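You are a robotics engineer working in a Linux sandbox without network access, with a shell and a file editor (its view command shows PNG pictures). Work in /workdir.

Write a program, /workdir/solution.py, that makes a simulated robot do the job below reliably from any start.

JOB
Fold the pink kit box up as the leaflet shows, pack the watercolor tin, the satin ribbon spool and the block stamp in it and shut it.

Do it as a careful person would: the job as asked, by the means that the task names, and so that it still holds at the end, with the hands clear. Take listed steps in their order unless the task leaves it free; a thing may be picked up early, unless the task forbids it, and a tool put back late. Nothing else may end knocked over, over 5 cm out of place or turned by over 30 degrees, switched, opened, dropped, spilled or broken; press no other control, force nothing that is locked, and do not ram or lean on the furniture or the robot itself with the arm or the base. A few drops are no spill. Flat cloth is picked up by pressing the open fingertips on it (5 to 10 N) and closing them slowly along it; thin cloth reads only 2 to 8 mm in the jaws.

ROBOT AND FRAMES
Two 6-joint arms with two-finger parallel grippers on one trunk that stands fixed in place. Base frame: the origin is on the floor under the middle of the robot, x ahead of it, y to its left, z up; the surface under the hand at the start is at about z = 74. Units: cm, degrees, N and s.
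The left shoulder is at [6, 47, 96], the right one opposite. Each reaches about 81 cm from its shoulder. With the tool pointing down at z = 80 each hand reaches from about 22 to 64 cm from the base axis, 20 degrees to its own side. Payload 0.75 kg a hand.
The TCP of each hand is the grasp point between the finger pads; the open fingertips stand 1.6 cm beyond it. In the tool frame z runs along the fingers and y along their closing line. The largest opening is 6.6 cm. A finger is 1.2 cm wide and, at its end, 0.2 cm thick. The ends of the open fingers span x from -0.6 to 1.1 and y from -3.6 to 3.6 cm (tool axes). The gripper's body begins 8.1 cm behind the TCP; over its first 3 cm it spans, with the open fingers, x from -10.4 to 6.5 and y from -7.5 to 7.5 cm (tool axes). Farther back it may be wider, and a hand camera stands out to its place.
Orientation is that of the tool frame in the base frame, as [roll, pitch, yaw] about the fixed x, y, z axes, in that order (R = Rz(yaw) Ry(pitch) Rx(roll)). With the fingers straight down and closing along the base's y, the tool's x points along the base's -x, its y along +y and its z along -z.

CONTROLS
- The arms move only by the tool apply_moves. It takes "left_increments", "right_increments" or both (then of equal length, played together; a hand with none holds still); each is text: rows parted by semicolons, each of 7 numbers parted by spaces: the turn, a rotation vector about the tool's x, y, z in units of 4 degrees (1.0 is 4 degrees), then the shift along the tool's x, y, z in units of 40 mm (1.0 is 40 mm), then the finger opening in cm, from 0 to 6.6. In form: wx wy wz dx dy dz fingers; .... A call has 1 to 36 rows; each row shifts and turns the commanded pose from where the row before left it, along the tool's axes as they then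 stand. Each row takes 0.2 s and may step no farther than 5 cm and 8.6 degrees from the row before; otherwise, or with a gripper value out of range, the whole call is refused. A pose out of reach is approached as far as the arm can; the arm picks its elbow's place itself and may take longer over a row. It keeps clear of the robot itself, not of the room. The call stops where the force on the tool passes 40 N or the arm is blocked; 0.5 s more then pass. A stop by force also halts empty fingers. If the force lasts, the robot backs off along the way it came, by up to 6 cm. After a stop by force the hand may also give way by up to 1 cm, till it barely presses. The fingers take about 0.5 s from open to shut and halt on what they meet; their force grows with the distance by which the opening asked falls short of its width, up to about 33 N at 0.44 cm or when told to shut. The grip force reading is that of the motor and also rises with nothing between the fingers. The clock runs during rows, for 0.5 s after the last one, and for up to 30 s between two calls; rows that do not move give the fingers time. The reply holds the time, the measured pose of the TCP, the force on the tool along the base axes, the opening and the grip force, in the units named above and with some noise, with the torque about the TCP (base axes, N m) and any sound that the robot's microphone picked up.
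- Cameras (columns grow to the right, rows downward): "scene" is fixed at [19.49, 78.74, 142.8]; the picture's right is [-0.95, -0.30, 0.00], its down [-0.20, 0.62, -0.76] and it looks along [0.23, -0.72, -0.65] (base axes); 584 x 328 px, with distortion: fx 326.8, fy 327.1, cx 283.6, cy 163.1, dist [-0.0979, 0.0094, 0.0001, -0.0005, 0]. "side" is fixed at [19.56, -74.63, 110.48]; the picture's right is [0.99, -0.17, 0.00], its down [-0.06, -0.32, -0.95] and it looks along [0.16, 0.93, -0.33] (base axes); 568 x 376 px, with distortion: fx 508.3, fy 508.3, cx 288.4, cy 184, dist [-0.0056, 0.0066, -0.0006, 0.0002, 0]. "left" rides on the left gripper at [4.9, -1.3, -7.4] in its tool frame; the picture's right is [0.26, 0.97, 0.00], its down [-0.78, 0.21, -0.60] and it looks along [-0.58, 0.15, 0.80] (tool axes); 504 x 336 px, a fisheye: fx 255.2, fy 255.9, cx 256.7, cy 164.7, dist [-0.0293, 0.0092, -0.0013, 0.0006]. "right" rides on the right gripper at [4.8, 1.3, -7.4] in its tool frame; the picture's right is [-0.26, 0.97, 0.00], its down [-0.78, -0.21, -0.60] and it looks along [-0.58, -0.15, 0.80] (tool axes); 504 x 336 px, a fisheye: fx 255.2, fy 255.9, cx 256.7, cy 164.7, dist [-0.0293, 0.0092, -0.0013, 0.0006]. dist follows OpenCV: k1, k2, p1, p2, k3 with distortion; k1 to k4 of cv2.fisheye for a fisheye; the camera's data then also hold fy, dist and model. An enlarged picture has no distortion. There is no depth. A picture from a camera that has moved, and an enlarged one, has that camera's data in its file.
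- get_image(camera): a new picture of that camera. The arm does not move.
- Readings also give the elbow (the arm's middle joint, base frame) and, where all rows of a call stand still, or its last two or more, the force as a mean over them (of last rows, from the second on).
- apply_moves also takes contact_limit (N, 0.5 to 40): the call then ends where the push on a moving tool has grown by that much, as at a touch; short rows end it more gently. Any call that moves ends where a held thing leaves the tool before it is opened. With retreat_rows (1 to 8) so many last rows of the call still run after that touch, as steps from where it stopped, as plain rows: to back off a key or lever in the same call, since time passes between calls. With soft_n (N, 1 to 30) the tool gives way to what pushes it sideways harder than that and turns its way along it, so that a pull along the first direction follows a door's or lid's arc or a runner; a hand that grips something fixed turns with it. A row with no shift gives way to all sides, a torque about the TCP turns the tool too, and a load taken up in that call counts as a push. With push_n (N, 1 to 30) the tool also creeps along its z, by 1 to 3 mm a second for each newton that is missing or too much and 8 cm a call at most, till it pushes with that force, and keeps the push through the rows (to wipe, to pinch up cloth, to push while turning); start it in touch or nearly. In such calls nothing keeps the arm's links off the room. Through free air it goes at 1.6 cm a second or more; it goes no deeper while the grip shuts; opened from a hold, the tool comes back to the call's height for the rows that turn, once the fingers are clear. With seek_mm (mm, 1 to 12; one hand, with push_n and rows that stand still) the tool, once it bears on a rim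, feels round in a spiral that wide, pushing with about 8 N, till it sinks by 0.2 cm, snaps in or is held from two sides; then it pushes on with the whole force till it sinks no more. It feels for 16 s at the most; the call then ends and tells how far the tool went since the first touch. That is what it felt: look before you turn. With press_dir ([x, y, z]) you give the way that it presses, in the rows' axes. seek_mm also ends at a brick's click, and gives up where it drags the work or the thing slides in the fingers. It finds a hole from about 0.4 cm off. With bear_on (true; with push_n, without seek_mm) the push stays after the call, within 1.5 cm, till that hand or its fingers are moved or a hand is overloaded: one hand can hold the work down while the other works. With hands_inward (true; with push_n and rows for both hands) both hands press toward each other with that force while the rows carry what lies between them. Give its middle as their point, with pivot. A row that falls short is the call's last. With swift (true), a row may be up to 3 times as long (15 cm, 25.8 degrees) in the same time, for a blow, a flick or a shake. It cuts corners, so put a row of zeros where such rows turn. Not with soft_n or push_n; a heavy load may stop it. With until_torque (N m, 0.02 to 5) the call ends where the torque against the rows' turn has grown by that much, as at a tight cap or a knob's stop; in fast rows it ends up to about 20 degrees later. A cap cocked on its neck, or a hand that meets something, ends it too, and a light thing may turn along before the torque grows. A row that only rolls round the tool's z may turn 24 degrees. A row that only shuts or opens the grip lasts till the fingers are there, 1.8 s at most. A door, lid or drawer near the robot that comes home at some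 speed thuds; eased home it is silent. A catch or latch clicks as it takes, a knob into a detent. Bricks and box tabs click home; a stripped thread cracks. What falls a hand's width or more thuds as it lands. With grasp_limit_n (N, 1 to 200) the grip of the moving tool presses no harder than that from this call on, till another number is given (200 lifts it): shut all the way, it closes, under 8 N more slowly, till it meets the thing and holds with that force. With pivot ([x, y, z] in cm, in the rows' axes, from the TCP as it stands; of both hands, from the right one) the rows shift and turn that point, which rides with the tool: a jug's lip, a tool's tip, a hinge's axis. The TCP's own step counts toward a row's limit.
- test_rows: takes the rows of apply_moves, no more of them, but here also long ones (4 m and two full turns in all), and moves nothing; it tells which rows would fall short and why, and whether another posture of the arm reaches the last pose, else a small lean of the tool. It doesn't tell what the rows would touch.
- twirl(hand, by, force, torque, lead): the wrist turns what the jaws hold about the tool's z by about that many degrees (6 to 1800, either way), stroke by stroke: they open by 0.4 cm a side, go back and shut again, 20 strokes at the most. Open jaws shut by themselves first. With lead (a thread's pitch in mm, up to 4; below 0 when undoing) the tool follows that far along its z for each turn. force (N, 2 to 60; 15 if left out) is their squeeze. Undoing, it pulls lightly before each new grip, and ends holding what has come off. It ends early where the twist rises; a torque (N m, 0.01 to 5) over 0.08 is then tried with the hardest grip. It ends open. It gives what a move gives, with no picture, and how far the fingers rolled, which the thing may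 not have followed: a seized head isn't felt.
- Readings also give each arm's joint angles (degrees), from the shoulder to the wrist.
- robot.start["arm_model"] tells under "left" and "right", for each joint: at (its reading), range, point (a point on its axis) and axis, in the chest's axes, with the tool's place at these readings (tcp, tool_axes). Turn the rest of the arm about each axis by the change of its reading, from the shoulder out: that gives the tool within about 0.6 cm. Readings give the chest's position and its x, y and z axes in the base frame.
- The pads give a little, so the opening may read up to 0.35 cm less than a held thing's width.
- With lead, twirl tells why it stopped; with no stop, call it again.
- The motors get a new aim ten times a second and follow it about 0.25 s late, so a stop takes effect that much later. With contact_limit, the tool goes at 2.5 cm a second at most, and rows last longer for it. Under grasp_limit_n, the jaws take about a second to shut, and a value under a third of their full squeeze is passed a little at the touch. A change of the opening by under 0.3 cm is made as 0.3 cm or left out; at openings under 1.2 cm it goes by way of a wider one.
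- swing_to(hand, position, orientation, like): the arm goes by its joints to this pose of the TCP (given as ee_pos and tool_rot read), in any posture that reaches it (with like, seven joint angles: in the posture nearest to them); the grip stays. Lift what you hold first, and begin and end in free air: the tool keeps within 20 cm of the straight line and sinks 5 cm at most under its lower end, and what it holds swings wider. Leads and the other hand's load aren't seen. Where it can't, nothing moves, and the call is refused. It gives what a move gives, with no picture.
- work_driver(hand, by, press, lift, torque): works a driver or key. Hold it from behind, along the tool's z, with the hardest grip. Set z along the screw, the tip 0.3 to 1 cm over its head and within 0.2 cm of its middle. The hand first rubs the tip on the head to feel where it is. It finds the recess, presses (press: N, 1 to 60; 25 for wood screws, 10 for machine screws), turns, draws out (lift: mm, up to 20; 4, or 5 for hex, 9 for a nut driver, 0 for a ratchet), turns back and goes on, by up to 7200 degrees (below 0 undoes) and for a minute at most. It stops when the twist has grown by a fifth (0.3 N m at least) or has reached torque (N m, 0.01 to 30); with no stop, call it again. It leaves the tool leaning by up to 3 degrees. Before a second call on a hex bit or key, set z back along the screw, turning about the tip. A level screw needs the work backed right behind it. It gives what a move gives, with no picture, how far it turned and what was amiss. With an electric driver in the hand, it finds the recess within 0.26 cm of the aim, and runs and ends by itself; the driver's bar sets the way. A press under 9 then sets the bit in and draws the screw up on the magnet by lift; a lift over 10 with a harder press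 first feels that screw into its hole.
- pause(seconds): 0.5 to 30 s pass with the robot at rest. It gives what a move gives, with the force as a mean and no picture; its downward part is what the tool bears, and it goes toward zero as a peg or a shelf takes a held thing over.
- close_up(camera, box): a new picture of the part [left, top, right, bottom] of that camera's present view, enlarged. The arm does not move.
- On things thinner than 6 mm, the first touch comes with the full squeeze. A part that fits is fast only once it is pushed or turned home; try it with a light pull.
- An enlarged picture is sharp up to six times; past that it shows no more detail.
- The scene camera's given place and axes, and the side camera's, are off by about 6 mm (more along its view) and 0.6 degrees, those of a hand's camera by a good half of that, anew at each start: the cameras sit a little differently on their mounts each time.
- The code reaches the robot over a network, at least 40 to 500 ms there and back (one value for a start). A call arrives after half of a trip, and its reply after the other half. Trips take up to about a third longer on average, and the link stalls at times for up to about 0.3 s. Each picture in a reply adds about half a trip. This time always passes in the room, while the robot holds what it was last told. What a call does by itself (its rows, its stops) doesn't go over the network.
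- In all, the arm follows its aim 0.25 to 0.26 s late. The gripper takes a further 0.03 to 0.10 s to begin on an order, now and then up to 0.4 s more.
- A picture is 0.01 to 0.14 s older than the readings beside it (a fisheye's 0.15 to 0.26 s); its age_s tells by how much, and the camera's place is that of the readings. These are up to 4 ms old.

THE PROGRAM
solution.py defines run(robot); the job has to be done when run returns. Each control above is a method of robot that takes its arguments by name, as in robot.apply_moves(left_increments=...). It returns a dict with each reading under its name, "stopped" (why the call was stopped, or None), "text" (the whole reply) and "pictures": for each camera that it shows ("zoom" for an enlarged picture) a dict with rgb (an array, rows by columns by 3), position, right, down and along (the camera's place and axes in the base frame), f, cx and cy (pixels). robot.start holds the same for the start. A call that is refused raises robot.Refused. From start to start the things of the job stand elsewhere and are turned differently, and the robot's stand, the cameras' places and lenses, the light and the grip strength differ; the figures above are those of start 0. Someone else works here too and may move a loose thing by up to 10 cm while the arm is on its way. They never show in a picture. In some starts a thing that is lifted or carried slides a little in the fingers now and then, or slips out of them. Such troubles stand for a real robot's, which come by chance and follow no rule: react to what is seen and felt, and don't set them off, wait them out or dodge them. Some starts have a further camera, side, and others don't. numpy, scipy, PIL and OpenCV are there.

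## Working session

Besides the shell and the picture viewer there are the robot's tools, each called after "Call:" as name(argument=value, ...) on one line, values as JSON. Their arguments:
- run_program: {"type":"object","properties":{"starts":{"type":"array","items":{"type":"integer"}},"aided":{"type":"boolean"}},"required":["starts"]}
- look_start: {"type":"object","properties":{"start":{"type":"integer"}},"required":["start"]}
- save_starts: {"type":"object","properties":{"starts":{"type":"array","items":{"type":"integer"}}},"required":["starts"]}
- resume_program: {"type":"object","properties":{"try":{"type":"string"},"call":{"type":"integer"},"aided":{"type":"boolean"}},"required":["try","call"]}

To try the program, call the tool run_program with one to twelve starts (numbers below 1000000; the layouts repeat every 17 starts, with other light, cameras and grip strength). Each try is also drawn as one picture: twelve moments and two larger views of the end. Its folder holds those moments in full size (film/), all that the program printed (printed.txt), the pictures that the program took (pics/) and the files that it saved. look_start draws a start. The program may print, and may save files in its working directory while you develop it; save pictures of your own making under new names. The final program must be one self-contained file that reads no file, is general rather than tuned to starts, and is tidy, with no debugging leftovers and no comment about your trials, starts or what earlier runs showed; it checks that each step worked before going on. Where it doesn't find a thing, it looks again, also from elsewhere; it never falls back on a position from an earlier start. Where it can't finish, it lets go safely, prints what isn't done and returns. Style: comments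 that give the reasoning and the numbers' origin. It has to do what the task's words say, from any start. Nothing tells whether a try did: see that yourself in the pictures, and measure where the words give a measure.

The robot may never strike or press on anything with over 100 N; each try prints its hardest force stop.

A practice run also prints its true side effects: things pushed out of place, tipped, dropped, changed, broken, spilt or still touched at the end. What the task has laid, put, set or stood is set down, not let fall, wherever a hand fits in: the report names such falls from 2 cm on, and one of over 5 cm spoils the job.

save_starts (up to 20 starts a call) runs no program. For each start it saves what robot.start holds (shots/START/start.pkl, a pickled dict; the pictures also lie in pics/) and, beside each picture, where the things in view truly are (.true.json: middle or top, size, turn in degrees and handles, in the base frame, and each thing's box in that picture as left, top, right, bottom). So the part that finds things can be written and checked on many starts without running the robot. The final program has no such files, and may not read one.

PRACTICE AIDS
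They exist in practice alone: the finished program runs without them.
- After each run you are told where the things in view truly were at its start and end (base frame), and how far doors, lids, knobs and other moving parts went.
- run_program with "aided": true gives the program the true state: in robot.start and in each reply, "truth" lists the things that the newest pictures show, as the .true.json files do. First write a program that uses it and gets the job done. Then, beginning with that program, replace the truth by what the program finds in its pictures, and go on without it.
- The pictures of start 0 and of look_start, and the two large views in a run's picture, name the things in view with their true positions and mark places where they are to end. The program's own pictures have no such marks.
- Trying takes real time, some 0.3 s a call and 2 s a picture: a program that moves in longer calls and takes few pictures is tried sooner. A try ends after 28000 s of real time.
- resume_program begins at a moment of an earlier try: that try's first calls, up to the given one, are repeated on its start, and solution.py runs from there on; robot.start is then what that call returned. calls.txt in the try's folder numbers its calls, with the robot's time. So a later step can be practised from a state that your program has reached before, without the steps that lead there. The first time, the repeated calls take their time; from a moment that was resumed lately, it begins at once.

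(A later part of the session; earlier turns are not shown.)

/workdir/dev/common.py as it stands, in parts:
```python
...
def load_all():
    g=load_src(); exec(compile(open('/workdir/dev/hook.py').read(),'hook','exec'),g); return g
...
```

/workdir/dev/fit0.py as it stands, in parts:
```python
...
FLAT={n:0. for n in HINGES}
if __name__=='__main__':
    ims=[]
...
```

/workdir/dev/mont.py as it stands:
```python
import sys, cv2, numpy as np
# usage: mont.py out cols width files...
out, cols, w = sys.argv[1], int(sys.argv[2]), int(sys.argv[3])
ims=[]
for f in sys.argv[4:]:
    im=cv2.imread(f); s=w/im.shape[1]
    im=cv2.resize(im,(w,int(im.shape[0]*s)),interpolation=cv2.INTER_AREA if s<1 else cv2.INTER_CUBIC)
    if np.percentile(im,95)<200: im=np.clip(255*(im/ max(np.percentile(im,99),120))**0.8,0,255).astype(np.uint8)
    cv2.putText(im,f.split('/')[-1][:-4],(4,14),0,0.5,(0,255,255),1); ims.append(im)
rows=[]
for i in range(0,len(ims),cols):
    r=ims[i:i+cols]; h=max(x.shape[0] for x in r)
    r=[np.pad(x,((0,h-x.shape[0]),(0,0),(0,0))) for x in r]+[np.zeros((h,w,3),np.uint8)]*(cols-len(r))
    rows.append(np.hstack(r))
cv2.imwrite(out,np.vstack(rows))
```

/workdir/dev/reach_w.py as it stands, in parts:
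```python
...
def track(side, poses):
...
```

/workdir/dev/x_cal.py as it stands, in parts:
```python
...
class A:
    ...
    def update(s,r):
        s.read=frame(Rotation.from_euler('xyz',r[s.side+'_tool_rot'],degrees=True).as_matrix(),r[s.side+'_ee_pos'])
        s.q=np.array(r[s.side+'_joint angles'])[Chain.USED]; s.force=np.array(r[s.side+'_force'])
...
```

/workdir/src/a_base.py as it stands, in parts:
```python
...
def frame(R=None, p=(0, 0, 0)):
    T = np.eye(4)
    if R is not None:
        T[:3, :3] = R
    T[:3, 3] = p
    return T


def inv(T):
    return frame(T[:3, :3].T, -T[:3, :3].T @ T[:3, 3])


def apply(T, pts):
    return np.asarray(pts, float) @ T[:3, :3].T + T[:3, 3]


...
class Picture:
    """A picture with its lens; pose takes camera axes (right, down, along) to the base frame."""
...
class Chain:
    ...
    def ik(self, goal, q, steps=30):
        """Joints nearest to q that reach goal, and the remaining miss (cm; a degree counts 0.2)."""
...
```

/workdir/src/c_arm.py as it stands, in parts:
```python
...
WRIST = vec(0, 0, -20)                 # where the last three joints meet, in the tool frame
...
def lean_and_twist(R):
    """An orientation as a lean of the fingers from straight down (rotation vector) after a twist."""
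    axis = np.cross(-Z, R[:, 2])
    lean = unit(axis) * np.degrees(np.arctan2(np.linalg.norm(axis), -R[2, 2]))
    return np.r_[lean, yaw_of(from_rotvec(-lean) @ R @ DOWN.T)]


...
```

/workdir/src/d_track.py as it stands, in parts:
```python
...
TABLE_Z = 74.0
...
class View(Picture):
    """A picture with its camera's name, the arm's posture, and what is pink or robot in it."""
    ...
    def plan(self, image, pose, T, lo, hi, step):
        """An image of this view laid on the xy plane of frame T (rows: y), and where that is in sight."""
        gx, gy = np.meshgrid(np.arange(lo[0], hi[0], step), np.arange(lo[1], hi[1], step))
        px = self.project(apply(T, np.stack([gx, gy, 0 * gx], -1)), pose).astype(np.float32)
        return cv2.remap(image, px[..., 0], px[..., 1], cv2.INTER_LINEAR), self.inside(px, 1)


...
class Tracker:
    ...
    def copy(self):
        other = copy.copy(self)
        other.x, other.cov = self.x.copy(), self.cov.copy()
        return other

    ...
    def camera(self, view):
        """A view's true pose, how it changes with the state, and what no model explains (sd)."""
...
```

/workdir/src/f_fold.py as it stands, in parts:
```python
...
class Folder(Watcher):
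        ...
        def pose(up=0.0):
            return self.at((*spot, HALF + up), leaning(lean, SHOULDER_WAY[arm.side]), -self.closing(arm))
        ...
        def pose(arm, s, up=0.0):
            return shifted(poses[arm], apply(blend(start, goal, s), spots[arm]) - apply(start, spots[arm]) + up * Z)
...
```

```bash
cd /workdir && cat dev/z1.py dev/hook.py dev/faults.py dev/z3.py dev/strip.py dev/dry.py dev/common.py; ls dev; ls runs | tail -30
```

```text
DRY = 'DRY' in globals() and DRY
class Dev(Job):
    def note(self, *words):
        if DRY: return
        if words[0] == 'tip': self.tips = getattr(self, 'tips', []); t = '(%.2f %.2f)' % words[2:]; self.tips += [t] * (t not in self.tips[-1:])
        if words[0] == 'pinch': print('    ', *self.tips); self.tips = []
        if words[1] is None: return
        if words[1] == 'tabs': return wall(self, words[0]) if 'rim' in TRUTH else 0
        if SNAPS and re.search(SNAPS, '%s %s' % words[:2]):
            pts = [[u, v, z] for u in (-13, 13) for v in (-20, 14) for z in (0, 10)]
            if words[1] in ('flap', 'wingL', 'wingR', 'back'): pts = [[u, v, z] for u in (-14, 14) for v in (-9, 30) for z in (0, 18)]
            if words[1] == 'lid': pts = [[u, v, z] for u in (-10, 10) for v in (-11, 11) for z in (0, 16)]
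            snap(self, CAM if CAM in self.first else 'scene', words[0], pts)
        print('   .', *words, tr())
    def withdraw(self):
        print('   TROUBLE at call', self.ncall, tr())
        for a in self.arms.values(): print('  ', a.side, 'tip', tip_in_box(self, a), 'gap', a.opening, 'F', a.force, 'q', np.round(a.q))
        for c in self.first: snap(self, c, 'trouble')
        super().withdraw()
    def picture(self, name):
        v = super().picture(name); v.file = self.ncall, name; return v
    def zoom(self, name, points):
        v = super().zoom(name, points); v.file = self.ncall, 'zoom'; return v
    def seen(self, views, best):
        _os.makedirs('s', exist_ok=True); d = _dump(self); d['first'] = {}
        _pk.dump(([{k: x for k, x in _slim(v).items()} for v in views], d), open('s/%03d_see.pk' % self.ncall, 'wb')) if KEEP else 0
        if 'pink kit box' not in TRUTH: return print('   see[%d] %.2f' % (self.ncall, best.share()), best.box[:2, 3], round(yaw_of(best.box), 1), ' '.join('%s=%d' % (n, a) for n, a in best.angles.items() if abs(a - self.__dict__.setdefault('was', {}).get(n, 0)) > 4 and not self.was.update({n: a})))
        t = TRUTH['pink kit box']; p = best.box; e = np.r_[p[:2, 3] - t['centre'][:2], wrap(yaw_of(p) - t['yaw'])]
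        bad = ['%s %.0f not %.0f' % (n, a, TRUTH[n]['now']) for n, a in best.angles.items() if n in TRUTH and 'old' not in TRUTH[n] and abs(a - TRUTH[n]['now']) > 5]
        news = tr().split('tilt')[1][3:]; jump = np.abs(e - getattr(self, 'err', e * 0)); self.err = e
        if bad or news and KEEP or best.share() < 0.8 or max(jump[:2]) > 0.25 or jump[2] > 1.5:
            print('   see[%d] %.2f' % (self.ncall, best.share()), t['centre'][:2], t['yaw'], 'err', e, news, '!!' * bool(bad), ', '.join(bad))
    def spotted(self, name, found):
        t = TRUTH.get(name); s, p = found[0] if found else (0, None)
        e = None if p is None or t is None else np.r_[p[:2, 3] - t['centre'][:2], wrap(yaw_of(p) - t['yaw'], 180) * (name != SPOOL)]
        if s < 0.8 or e is not None and (max(abs(e[:2])) > 0.5 or abs(e[2]) > 4): print('   spot[%d] %s %.2f' % (self.ncall, name[-5:], s), e, t and t['centre'])
    def move_thing(self, arm, name, grip, width, goal):
        a = self.things[name][:2, 3]; r = super().move_thing(arm, name, grip, width, goal)
        t = TRUTH.get(name); print('   move', arm.side, name[-5:], a, 'lean %.0f' % np.degrees(np.arccos(-grip[2, 2])), '->', goal[:2, 3], round(wrap(yaw_of(goal), 180)), t and (t['centre'], t['yaw'], t['tilt']), r); return r
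    def draw_near(self, arm, name):
        a = self.things[name][:2, 3]; super().draw_near(arm, name); t = TRUTH.get(name)
        print('   draw', arm.side, name[-5:], a, '->', self.things[name][:2, 3], t and (t['centre'], t['yaw']))
if DRY:
    class Dev(Dev):
        def see(self, *a, **k): pass
        def picture(self, name): return self.first[name]
        def zoom(self, name, points): return self.first[name]
        def map_table(self, view): self.table += 1
        def spot(self, name, arm, foot): return True
        def press_rim(self, arm): super().press_rim(arm); self.heard = 'click'
        def check_grip(self, *a): pass
        def candidates(self, name, *a):
            t = TRUTH[name]; self.things[name] = flat_pose(*t['centre'][:2], 74, t['yaw']); return [(1, self.things[name])]
def run(robot):
    if FROM: b = restore(Dev, robot, *FROM)
    else: _truth(robot.start); b = Dev(robot)
    stages(b, [(f.__name__, f) for _, f in b.steps()], FROM and FROM[1], TO)


# ======== development harness ========
import pickle as _pk, os as _os, glob as _gl, time as _tm
np.set_printoptions(linewidth=200, suppress=True, precision=2)
TRUTH = {}
if 'DRY' not in globals() and 'load_all' not in globals() and _os.getcwd().startswith('/workdir/runs'):
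    _print = print
    def print(*a, **k):
        with open('log.txt', 'a') as f: _print(*a, file=f)
SHORT = {'left side': 'sideL', 'right side': 'sideR', 'left front ear': 'frontearL', 'right front ear': 'frontearR',
         'left back ear': 'backearL', 'right back ear': 'backearR', 'front wall': 'front', 'wall top': 'rim',
         'inner wall': 'inner', 'back wall': 'back', 'lid': 'lid', 'left lid wing': 'wingL', 'right lid wing': 'wingR', 'lid flap': 'flap'}
def _truth(reply):
    if reply.get('truth'):
        for t in TRUTH.values(): t['old'] = True
        for t in reply['truth']:
            n = t['name']; TRUTH[SHORT.get(n[13:], n) if n.startswith('pink kit box ') else n] = t
_said = {}
def _news(n):
    v = TRUTH[n]['now']
    if abs(v - _said.get(n, 0)) < 0.7: return False
    _said[n] = v; return True
def tr(*names):
    b = TRUTH.get('pink kit box')
    return ('box %s %s tilt %s ' % (b['centre'], b['yaw'], b['tilt']) if b else '') + ' '.join('%s=%s%s' % (n, TRUTH[n]['now'], '?' * ('old' in TRUTH[n])) for n in HINGES if n in TRUTH and _news(n))
_call = Bot.call
def _dev_call(self, name, **kw):
    r = _call(self, name, **kw); _truth(r); self.ncall = getattr(self, 'ncall', 0) + 1
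    self.time = r.get('time_s', getattr(self, 'time', 0))
    for line in r.get('text', '').split('\n'):
        if name not in ('get_image', 'close_up') and line and not re.match('left|right|chest|time_s|stop', line): print('   [%d] %s' % (self.ncall, line[:150]))
    if r.get('stopped'): print('   [%d] STOP %s' % (self.ncall, r['stopped'][:90]), r.get('left_force'), r.get('right_force'))
    return r
Bot.call = _dev_call
def _dump(b):
    d = {k: v for k, v in b.__dict__.items() if k not in ('robot', 'arms', 'left', 'right', 'track', 'first')}
    arms = {s: {k: (v.__dict__ if k == 'chain' else v) for k, v in a.__dict__.items()} for s, a in b.arms.items()}
    return dict(bot=d, arms=arms, track={k: v for k, v in b.track.__dict__.items() if k != 'arms'}, first={k: _slim(v) for k, v in b.first.items()}, truth=dict(TRUTH))
def _make(cls, d):
    o = cls.__new__(cls); o.__dict__.update(d); return o
def _slim(v):
    return {k: x for k, x in v.__dict__.items() if k not in ('pink', 'tint', 'robot', 'wood')}
def _view(name, d, b):
    v = _make(View, d); v.name = name; v.classify()
    if name in b.arms and not hasattr(v, 'basis'): a = b.arms[name]; v.read, v.basis = a.read, a.offset_basis(a.q)
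    return v
def _load(cls, s, robot=None):
    b = _make(cls, s['bot']); b.robot = robot; b.heard = ''; b.__dict__.setdefault('tries', Counter()); b.__dict__.setdefault('packed', set())
    b.arms = {k: _make(Arm, dict(v, chain=_make(Chain, v['chain']))) for k, v in s['arms'].items()}
    b.left, b.right = b.arms['left'], b.arms['right']
    b.track = _make(Tracker, dict(s['track'], arms=b.arms)); b.first = {k: _view(k, v, b) for k, v in s['first'].items()}
    TRUTH.update(s['truth'])
    return b
def mark(b, name):
    _pk.dump(_dump(b), open('st_%s.pkl' % name, 'wb')); print('MARK %s call %d t=%.1f' % (name, getattr(b, 'ncall', 0), getattr(b, 'time', 0)), tr())
def restore(cls, robot, run, name):
    b = _load(cls, _pk.load(open('/workdir/runs/%s/st_%s.pkl' % (run, name), 'rb')), robot); return b
def tip_in_box(b, arm, finger=0.0):
    return apply(inv(b.track.box) @ arm.true(), TIP + finger * Y)
def snap(b, name, label, pts=None):
    pts = [[u, v, z] for u in (-15, 15) for v in (-15, 15) for z in (0, 9)] if pts is None else pts
    pic = b.picture(name) if name in b.arms else b.zoom(name, apply(b.track.box, pts))
    keep(b, name, pic, label); return pic
def keep(b, name, pic, label):
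    _os.makedirs('s', exist_ok=True); f = 's/%03d_%s_%s' % (getattr(b, 'ncall', 0), label, name)
    cv2.imwrite(f + '.png', pic.rgb[..., ::-1])
    d = _dump(b); d['first'] = {}
    _pk.dump((name, _slim(pic), d), open(f + '.pkl', 'wb'))
_restore0 = restore
def restore(cls, robot, run, name):
    b = _restore0(cls, robot, run, name)
    for a in b.arms.values():
        if not hasattr(a, 'load'): a.load, a.lead = np.zeros(6), np.zeros(6)
    return b

def sync(b, picture=True):
    """Box pose and folds from the truth."""
    if 'DRY' in globals(): return
    if picture:
        late = b.track.angles['inner'] > 80
        keep(b, 'scene', b.zoom('scene', apply(b.track.box, [[u, v, z] for u in (-16, 16) for v in ((6, 34) if late else (-21, 34)) for z in (0, 16 if late else 9)])), 'sync')
    for n in HINGES:
        if n in TRUTH and 'old' not in TRUTH[n]: b.track.expect_fold(n, TRUTH[n]['now'], 0.3)
    t = TRUTH['pink kit box']; i = b.track.at['box'].start; yaw = t['yaw']
    for n in ('lid', 'inner', 'back'):
        if n in TRUTH and 'old' not in TRUTH[n]:
            d = np.array(TRUTH[n]['centre'][:2]) - t['centre'][:2]
            if np.linalg.norm(d) > 10:
                y2 = wrap(np.degrees(np.arctan2(d[1], d[0])) - 90, 180); yaw = np.clip(y2, yaw - 0.5, yaw + 0.5); break
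    for k, v, sd in ((0, t['centre'][0], 0.05), (1, t['centre'][1], 0.05), (5, yaw, 0.3)): b.track.reset(i + k, v, sd)
def stages(b, steps, first=None, last=None):
    names = [n for n, _ in steps]
    for n, f in steps[(names.index(first) + 1 if first else 0):(names.index(last) + 1 if last else None)]:
        if globals().get('DRY'): f()
        elif not b.attempt(f): return print('GAVE UP', n, tr())
        mark(b, n)
def restore_at(cls, robot, run, pkl):
    s = _pk.load(open(_gl.glob('/workdir/runs/%s/s/%s*.pkl' % (run, pkl))[0], 'rb'))[2]
    s['first'] = _pk.load(open(_gl.glob('/workdir/runs/%s/st_*.pkl' % run)[0], 'rb'))['first']
    return _load(cls, s, robot)
def wall(b, label):
    f, r, i = (TRUTH[n]['now'] for n in ('front', 'rim', 'inner'))
    tab = apply(panel_frames(dict(b.track.angles, front=f, rim=r, inner=i))['inner'], (0, -20.87, 0))
    print('   %-10s %.1f %.1f %.1f tab' % (label, f, r, i), tab[1:], 'tip', tip_in_box(b, b.right), 'gap', b.right.opening, 'Fz', b.right.force[2])
NOSIDE = (208, 209); WEAK = {210: (140, 163), 211: (159, 143)}; DRAW = (223, 217, 212)
# faults and experiments by start number
START = int(_os.getcwd().split('start')[-1]) if 'start' in _os.getcwd() else -1
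_Dev = Dev
class Dev(_Dev):
    def __init__(self, robot):
        if START in NOSIDE: robot.start['pictures'].pop('side', None)
        super().__init__(robot)
    def crease_wings(self):
        if START in WEAK and not self.tries['weak']:
            self.tries['weak'] = 1
            self.take_box(FOR_FOLDING); self.play(Path(self.right).to(self.right.wish, push=-20 * Z, rows=3), free=False)
            for name, fold in zip(('wingR', 'wingL'), WEAK[START]): self.bend(self.left, name, 70, self.fold_over, 2.1, leaning(0, Y), X, fold)
        else: super().crease_wings()
    def make_ready(self):
        if START in DRAW and not self.tries['draw']:
            self.tries['draw'] = 1
            self.locate(STAMP); self.draw_near(self.nearer(self.things[STAMP][:3, 3]), STAMP); self.locate(STAMP); print('   drawn', TRUTH[STAMP])
        super().make_ready()
"""Final program: the sources without the development hooks."""
import glob, re
s = ''.join(open(f).read() for f in sorted(glob.glob('/workdir/src/*.py')))
s = re.sub(r'\n    def (note|seen|spotted)\(self.*\):\n        pass\n', '', s)
s = re.sub(r'^ +self\.(note|seen|spotted)\(.*\)\n', '', s, flags=re.M)
open('/workdir/solution.py', 'w').write(s)
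"""Dry run of solution.py: perfect arms, no pictures. Reports reach use and clearances."""
import sys, os, pickle, inspect, numpy as np
sys.path.insert(0, '/workdir/dev'); from body import *
from scipy.spatial import cKDTree
os.makedirs('/tmp/dry', exist_ok=True); os.chdir('/tmp/dry')
g = {'__name__': 'dry', 'DRY': True}; exec(compile(open('/workdir/solution.py').read(), 'solution.py', 'exec'), g)
Bot, Arm, apply = g['Bot'], g['Arm'], g['apply']
stat = {'t': 0, 'calls': 0}
SHEET = {}; SWEPT = {}
for n, p in g['PANELS'].items():
    lo, hi = p.outline.min(0), p.outline.max(0)
    P = np.stack(np.meshgrid(*[np.linspace(a + .01, b - .01, int((b - a) / 0.7) + 2) for a, b in zip(lo, hi)]), -1).reshape(-1, 2)
    P = P[g['in_polygon'](p.outline, P)]; SHEET[n] = np.c_[P, 0 * P[:, 0]]
def cloud(a):
    T = a.true(); pts = a.chain.links(a.q)[1]
    return apply(T, BODY), apply(T, fingers(a.gap)), np.linspace(pts[2], pts[4], 12)
def play(self, *paths, free=True, **kw):
    n = max(len(p.rows) for p in paths); stat['t'] += n * 0.2 + 0.8; stat['calls'] += 1
    where = '/'.join('%s:%d' % (f.function, f.lineno) for f in inspect.stack()[1:3][::-1])
    for p in paths: p.wait(n - len(p.rows))
    fr = g['panel_frames'](self.track.angles); names = sum([[k] * len(v) for k, v in SHEET.items()], [])
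    box = cKDTree(np.vstack([apply(self.track.box @ fr[k], v) for k, v in SHEET.items()]))
    worst = {}
    def flag(key, value, limit, text):
        if value < limit and value < worst.get(key, (1e9,))[0]: worst[key] = (value, text)
    for i in range(n):
        for p in paths:
            a = p.arm; q0 = a.q_wish.copy()
            try: a.row(*p.rows[i])
            except g['Trouble'] as e: print('  XX', where, 'row', i, e, np.round(a.q)); raise
            a.q = a.q_wish.copy(); a.read = a.chain.fk(a.q); a.opening = a.gap
            t = '%s row %d/%d q %s' % (a.side, i, n, np.round(a.q))
            flag('limit', np.minimum(a.q - a.chain.lo, a.chain.hi - a.q).min(), 4, t); flag('elbow', a.q[2], 30, t); flag('step', -np.abs(a.q - q0).max(), -22, t)
            body, fing, fore = cloud(a)
            SWEPT.setdefault((where.split(':')[0], a.side), []).append(apply(g['inv'](self.track.box), np.vstack([body, fing] + [fore + 3 * d for d in np.vstack([np.eye(3), -np.eye(3)])])))
            flag('table', body[:, 2].min() - 74, 2, t)
            flag('platform', np.hypot(np.maximum(body[:, 0] - 17, 0), np.maximum(body[:, 2] - 83, 0)).min(), 2, t)
            d, k = box.query(body); flag('box', d.min(), 1.2, names[k[d.argmin()]] + ' ' + t)
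        (b1, f1, e1), (b2, f2, e2) = cloud(self.left), cloud(self.right)
        h1, h2 = np.vstack([b1, f1]), np.vstack([b2, f2]); t2 = cKDTree(h2)
        flag('hands', min(t2.query(h1)[0].min(), t2.query(e1)[0].min() - 3, cKDTree(h1).query(e2)[0].min() - 3), 3, 'row %d/%d' % (i, n))
    for p in paths: p.arm.touching = not free
    for k, (v, t) in worst.items():
      if k not in SKIP: print('  !! %s %s %.1f %s' % (where, k, v, t))
    return {}
Bot.play = play
Bot.settle = lambda self, arm, pose=None, **k: pose is None or play(self, g['Path'](arm).to(pose))
Bot.call = lambda *a, **k: {}
g['snap'] = lambda *a, **k: None; g['mark'] = lambda *a, **k: None; g['DRY'] = True
class R: start = None
if len(sys.argv) > 1: R.start = pickle.load(open('/workdir/shots/%s/start.pkl' % sys.argv[1], 'rb'))
g['print'] = print if os.environ.get('V') else lambda *a, **k: None
from common import truth_of
R.start['truth'] = list(truth_of(sys.argv[1]).values())
SKIP = os.environ.get('SKIP', 'box').split(',')
try: g['run'](R()); print('dry ok: %d moves, %.0f s' % (stat['calls'], stat['t']))
except g['Trouble'] as e: print('dry trouble', e)
pickle.dump(SWEPT, open('/tmp/dry/swept.pkl', 'wb'))
import sys, json, pickle, glob, os
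sys.path.insert(0,'/workdir')
def load_src(upto=None):
    g={}
    for f in sorted(glob.glob('/workdir/src/*.py')):
        exec(compile(open(f).read(),f,'exec'),g)
        if upto and upto in f: break
    return g
import cv2, numpy as np
def load_pic(path,Picture):
    path=path[:-4] if path.endswith('.png') else path
    d=json.load(open(path+'.json')); d['rgb']=cv2.imread(path+'.png')[...,::-1].copy()
    return Picture(d)
def truth_of(s):
    T={}
    for c in ['scene','left','right','side']:
        f=f'/workdir/shots/{s}/pics/000_{c}.true.json'
        if os.path.exists(f):
            for t in json.load(open(f))['things']: T[t['name']]=t
    return T
def start_of(s): return pickle.load(open(f'/workdir/shots/{s}/start.pkl','rb'))
def load_all():
    g=load_src(); exec(compile(open('/workdir/dev/hook.py').read(),'hook','exec'),g); return g
def load_snap(g,path):
    name,pd,d=pickle.load(open(path,'rb'))
    g['TRUTH'].clear(); b=g['_load'](g['Packer'],d)
    return name,g['_view'](name,pd,b),b
an_cal.py
an_cal2.py
an_cal3.py
an_k.py
body.py
cal.pkl
cfg.py
common.py
dry.py
ds.py
ds2.py
ds3.py
ds4.py
ds5.py
ds6.py
ds7.py
faults.py
fing0.py
fing1.py
fit0.py
geo0.py
holdopt.py
hook.py
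it0.py
it1.py
l1.py
lay.py
mont.py
peek.py
pic.py
plan_view.py
reach_w.py
reach_w2.py
reach_w3.py
rect0.py
strip.py
v0.py
v1.py
v2.py
v3.py
x1.py
x2.py
x3.py
x4.py
x5.py
x6.py
x_cal.py
y1.py
y2.py
y2_roll.py
z1.py
z2.py
z3.py
087_start34
088_start34
089_start34
090_start34
090_start46
090_start54
090_start57
090_start58
090_start61
092_start204
092_start205
092_start206
092_start207
093_start204
093_start206
094_start204
095_start204
096_start206
097_start208
097_start209
097_start210
097_start211
097_start212
097_start213
097_start214
097_start215
097_start216
097_start217
097_start220
097_start223
```

```bash
cd /workdir && cat > dev/t1.py <<'E'
import sys; sys.path.insert(0,'/workdir/dev')
from common import *
g=load_all()
ims=[]
for run in sys.argv[1:]:
    s=pickle.load(open(f'/workdir/runs/{run}/st_look_round.pkl','rb'))
    t=s['bot']['table']
    im=np.clip(128+t*30,0,255).astype(np.uint8); im=cv2.cvtColor(cv2.resize(im,None,fx=4,fy=4,interpolation=cv2.INTER_NEAREST),cv2.COLOR_GRAY2BGR)
    for y in range(-60,40,10): cv2.putText(im,str(y),(0,(y+60)*4+4),0,0.35,(0,0,255)); cv2.line(im,(22,(y+60)*4),(30,(y+60)*4),(0,0,255))
    for x in range(20,85,10): cv2.putText(im,str(x),((x-15)*4-6,395),0,0.35,(0,0,255))
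    cv2.putText(im,run,(100,370),0,0.45,(0,255,0))
    ims.append(im)
while len(ims)%6: ims.append(0*ims[0])
cv2.imwrite('/tmp/t.png',np.vstack([np.hstack(ims[i:i+6]) for i in range(0,len(ims),6)]))
E
python3 dev/t1.py $(ls runs | grep 097_); grep -h -E "move|draw" runs/097_start217/log.txt | cut -c1-200; cat runs/097_start217/printed.txt | tail -20 | cut -c1-250
```

```text
   draw left stamp [64.5  12.35] -> [53.32 18.98] ([61.9, 13.7, 74.8], -129.0)
   drawn {'name': 'block stamp', 'centre': [61.9, 13.7, 74.8], 'size': [5.5, 3.6, 1.7], 'yaw': -129.0, 'tilt': 0, 'foot_top_z': [74.0, 75.7]}
   move right spool [40.4 -7. ] lean 0 -> [ 47. -24.] -30 ([46.6, -24.2, 74.8], 61.0, 0) True
   move left r tin [46.43  7.09] lean 0 -> [35. -2.] -60 ([34.7, -2.2, 74.8], -60.0, 0) True
   move right r tin [34.76 -1.99] lean 0 -> [ 47. -32.] 0 ([46.5, -32.2, 74.8], -180.0, 0) True
```

View /tmp/t.png

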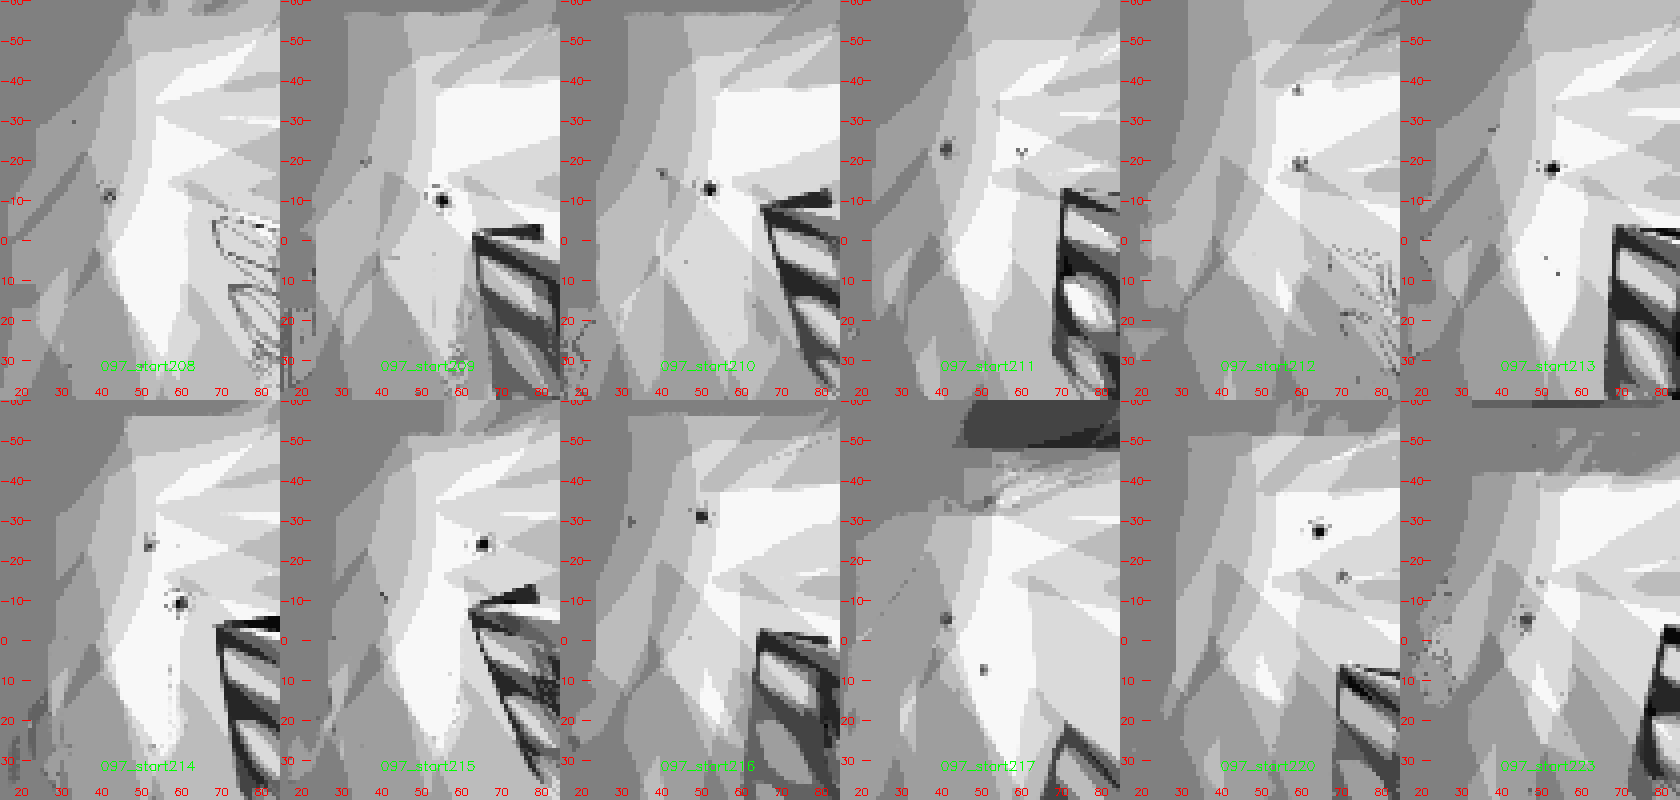

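```bash
cd /workdir && ls runs/097_start217/pics | head -60 | tr '\n' ' '; grep -n -E "get_image|close_up" runs/097_start217/calls.txt | head -45 | cut -c1-60 | tr '\n' ';'; cat dev/pic.py
```

```text
000_left.json 000_left.png 000_right.json 000_right.png 000_scene.json 000_scene.png 000_side.json 000_side.png 003_zoom.json 003_zoom.png 004_zoom.json 004_zoom.png 005_left.json 005_left.png 006_right.json 006_right.png 008_zoom.json 008_zoom.png 009_zoom.json 009_zoom.png 010_left.json 010_left.png 013_zoom.json 013_zoom.png 014_zoom.json 014_zoom.png 015_left.json 015_left.png 017_zoom.json 017_zoom.png 018_zoom.json 018_zoom.png 019_left.json 019_left.png 023_zoom.json 023_zoom.png 024_zoom.json 024_zoom.png 025_right.json 025_right.png 028_zoom.json 028_zoom.png 029_zoom.json 029_zoom.png 030_right.json 030_right.png 032_zoom.json 032_zoom.png 033_zoom.json 033_zoom.png 034_right.json 034_right.png 038_right.json 038_right.png 040_right.json 040_right.png 043_right.json 043_right.png 045_right.json 045_right.png 2:2 6.3 s close_up;3:3 6.4 s close_up;4:4 6.6 s get_image;5:5 6.7 s get_image;7:7 9.5 s close_up;8:8 9.7 s close_up;9:9 9.9 s get_image;11:11 13.1 s close_up;12:12 13.2 s close_up;13:13 13.4 s get_image;15:15 16.8 s close_up;16:16 17.0 s close_up;17:17 17.1 s get_image;20:20 26.1 s close_up;21:21 26.3 s close_up;22:22 26.4 s get_image;24:24 28.6 s close_up;25:25 28.7 s close_up;26:26 28.9 s get_image;28:28 31.1 s close_up;29:29 31.3 s close_up;30:30 31.5 s get_image;33:33 38.3 s get_image;35:35 40.7 s get_image;37:37 43.2 s get_image;39:39 46.1 s get_image;40:40 46.2 s close_up;41:41 46.3 s close_up;42:42 46.5 s get_image;44:44 61.5 s get_image;46:46 65.2 s get_image;49:49 76.4 s get_image;51:51 78.4 s get_image;57:57 91.9 s get_image;59:59 94.5 s get_image;62:62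 100.9 s get_image;64:64 104.5 s get_image;76:76 123.4 s get_image;78:78 126.8 s get_image;81:81 135.7 s get_image;91:91 156.5 s get_image;93:93 159.1 s get_image;95:95 164.2 s get_image;107:107 185.3 s get_image;109:109 189.4 s get_image;import sys, os
# pic.py run call... -> file names of the pictures taken at these calls
run=sys.argv[1]; L=[l.split() for l in open(f'/workdir/runs/{run}/calls.txt') if l[:1].isdigit()]
calls=[int(l[0]) for l in L if l[3] in ('get_image','close_up')]
files=sorted([f for f in os.listdir(f'/workdir/runs/{run}/pics') if f.endswith('.png') and not f.startswith('000')], key=lambda f:int(f.split('_')[0]))
m=dict(zip(calls,files[-len(calls):]))
print(' '.join(f'/workdir/runs/{run}/pics/'+m[int(c)] for c in sys.argv[2:]))
```

```bash
cd /workdir && P=runs/097_start217/pics; python3 dev/mont.py /tmp/m.png 3 460 $P/000_scene.png $P/000_side.png $P/000_right.png $P/038_right.png $P/043_right.png $P/045_right.png
```

```text
(no output)
```

View /tmp/m.png

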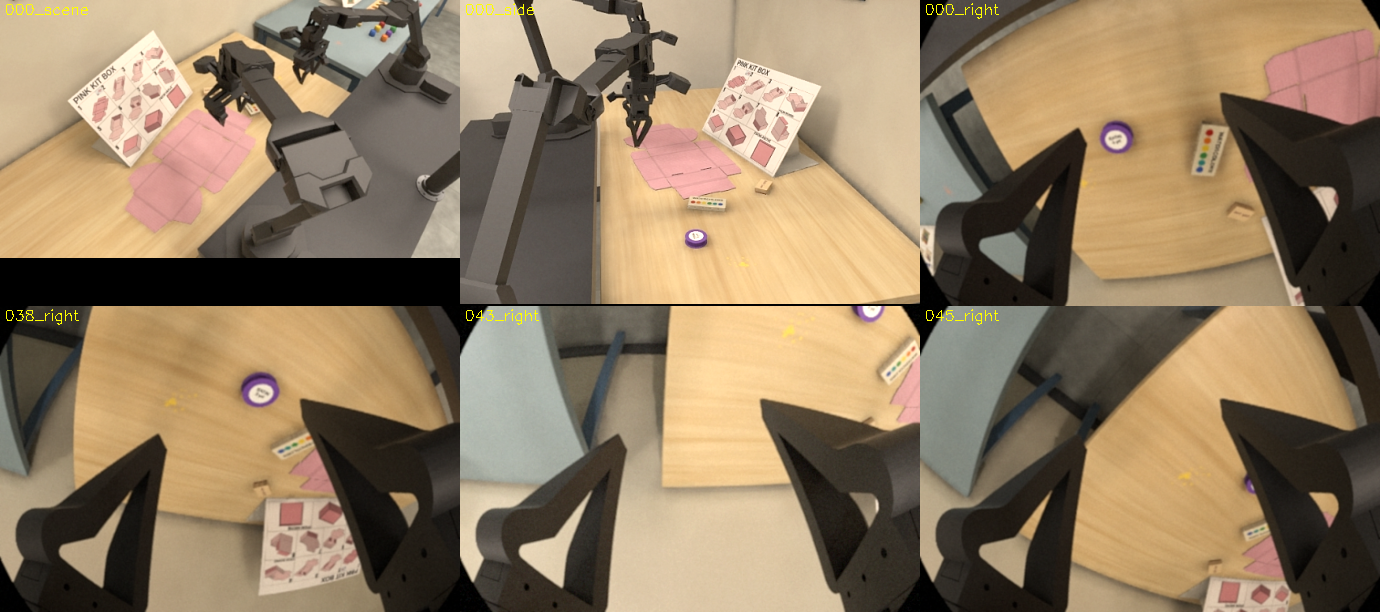

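```bash
cd /workdir && for r in $(ls runs | awk -F_ '$1>=65'); do [ -f runs/$r/st_look_round.pkl ] && echo -n "$r:$(( ${r##*start} % 17 )) "; done; echo; cat > dev/t2.py <<'E'
import sys; sys.path.insert(0,'/workdir/dev')
from common import *
g=load_all(); globals().update({k:v for k,v in g.items() if not k.startswith('__')})
def survey_views(run):
    b=g['_load'](g['Job'],pickle.load(open(f'/workdir/runs/{run}/st_look_round.pkl','rb')))
    files=sorted([f for f in os.listdir(f'/workdir/runs/{run}/pics') if f.endswith('.png') and not f.startswith('000')], key=lambda f:int(f.split('_')[0]))
    kinds=''.join(f.split('_')[1][0] for f in files); i=kinds.index('zrrrr')+2 if 'zrrrrr' in kinds[:45] else kinds.index('zrrrr')+2
    out=[]; arm=b.right; seat=inv(b.first['right'].read)@b.first['right'].pose
    while kinds[i]=='r':
        p=f'/workdir/runs/{run}/pics/'+files[i][:-4]; d=json.load(open(p+'.json')); d['rgb']=cv2.imread(p+'.png')[...,::-1].copy()
        pic=Picture(d); arm.read=pic.pose@inv(seat); away=apply(arm.read,WRIST)-arm.chain.points[1]; az=np.degrees(np.arctan2(away[1],away[0])); s=arm.chain.axes[0,2]
        arm.q=arm.chain.ik(arm.read,(s*az,30,80,0,60,np.clip(s*(az-lean_and_twist(arm.read[:3,:3])[3]),-170,170)),40)[0]
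        out.append(View(d,'right',arm)); i+=1
    return b,out
if __name__=='__main__':
  ims=[]
  for run in sys.argv[1:]:
    b,views=survey_views(run); acc=[]
    for v in views:
        im,seen=v.plan(np.dstack([v.rgb,~v.robot]).astype(np.float32),b.track.camera(v)[0],frame(p=TABLE_Z*Z),(15,-65),(90,10),0.4)
        im[~(seen&(im[...,3]>0.9))]=np.nan; acc.append(im[...,:3])
    im=np.nan_to_num(np.nanmedian(acc,0)).astype(np.uint8)[...,::-1].copy()
    for y in range(-60,10,10): cv2.putText(im,str(y),(0,int((y+65)*2.5)+4),0,0.3,(0,0,255)); cv2.line(im,(22,int((y+65)*2.5)),(30,int((y+65)*2.5)),(0,0,255))
    cv2.putText(im,run[4:]+' L%d'%(int(run.split('start')[1])%17),(60,180),0,0.4,(0,100,0)); ims.append(im)
  while len(ims)%6: ims.append(0*ims[0])
  cv2.imwrite('/tmp/t.png',np.vstack([np.hstack(ims[i:i+6]) for i in range(0,len(ims),6)]))
E
```

```text
065_start13:13 065_start16:16 065_start2:2 065_start4:4 071_start1:1 071_start10:10 071_start11:11 071_start14:14 071_start15:15 071_start3:3 071_start6:6 071_start7:7 074_start1:1 074_start11:11 074_start14:14 074_start15:15 074_start6:6 078_start0:0 078_start1:1 078_start2:2 078_start3:3 078_start4:4 078_start5:5 078_start8:8 078_start9:9 082_start34:0 082_start35:1 082_start36:2 082_start38:4 082_start39:5 082_start42:8 082_start43:9 082_start46:12 082_start47:13 082_start50:16 090_start34:0 090_start46:12 090_start54:3 090_start57:6 090_start58:7 090_start61:10 093_start204:0 093_start206:2 097_start208:4 097_start209:5 097_start210:6 097_start211:7 097_start212:8 097_start213:9 097_start214:10 097_start215:11 097_start216:12 097_start217:13 097_start220:16 097_start223:2 
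```

```bash
cd /workdir && python3 -W ignore dev/t2.py 090_start34 082_start35 097_start223 090_start54 097_start208 097_start209 097_start210 097_start211 097_start212 097_start213 097_start214 097_start215 097_start216 097_start217 074_start14 074_start15 097_start220 082_start47 065_start13 082_start36 093_start206 082_start46 082_start50 093_start204
```

```text
Traceback (most recent call last):
  File "/workdir/dev/t2.py", line 18, in <module>
    b,views=survey_views(run); acc=[]
            ~~~~~~~~~~~~^^^^^
  File "/workdir/dev/t2.py", line 6, in survey_views
    files=sorted([f for f in os.listdir(f'/workdir/runs/{run}/pics') if f.endswith('.png') and not f.startswith('000')], key=lambda f:int(f.split('_')[0]))
                             ~~~~~~~~~~^^^^^^^^^^^^^^^^^^^^^^^^^^^^^
FileNotFoundError: [Errno 2] No such file or directory: '/workdir/runs/082_start35/pics'
```

View /tmp/t.png

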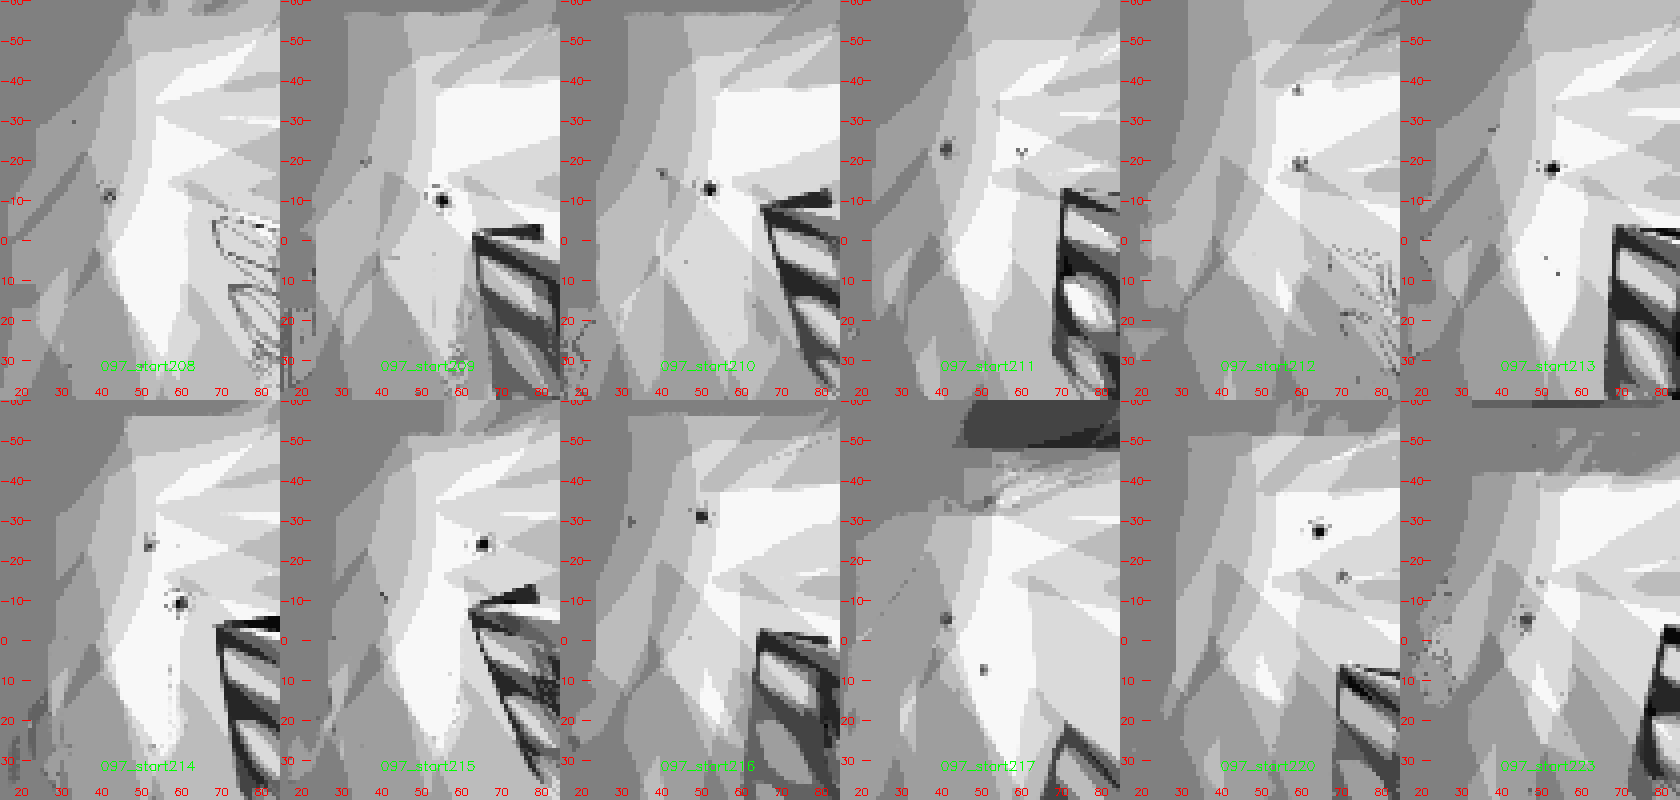

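```bash
cd /workdir && R=$(for r in $(ls runs | awk -F_ '$1>=65'); do [ -f runs/$r/st_look_round.pkl -a -d runs/$r/pics ] && echo $r; done); echo $R | wc -w; echo $R > /tmp/runs.txt; echo $R; df -h /workdir | tail -1; rm /tmp/t.png; python3 -W ignore dev/t2.py $R && echo ok
```

```text
20
090_start34 090_start46 090_start54 090_start57 090_start58 090_start61 093_start204 093_start206 097_start208 097_start209 097_start210 097_start211 097_start212 097_start213 097_start214 097_start215 097_start216 097_start217 097_start220 097_start223
/dev/vda        252G   11G   71G  13% /
ok
```

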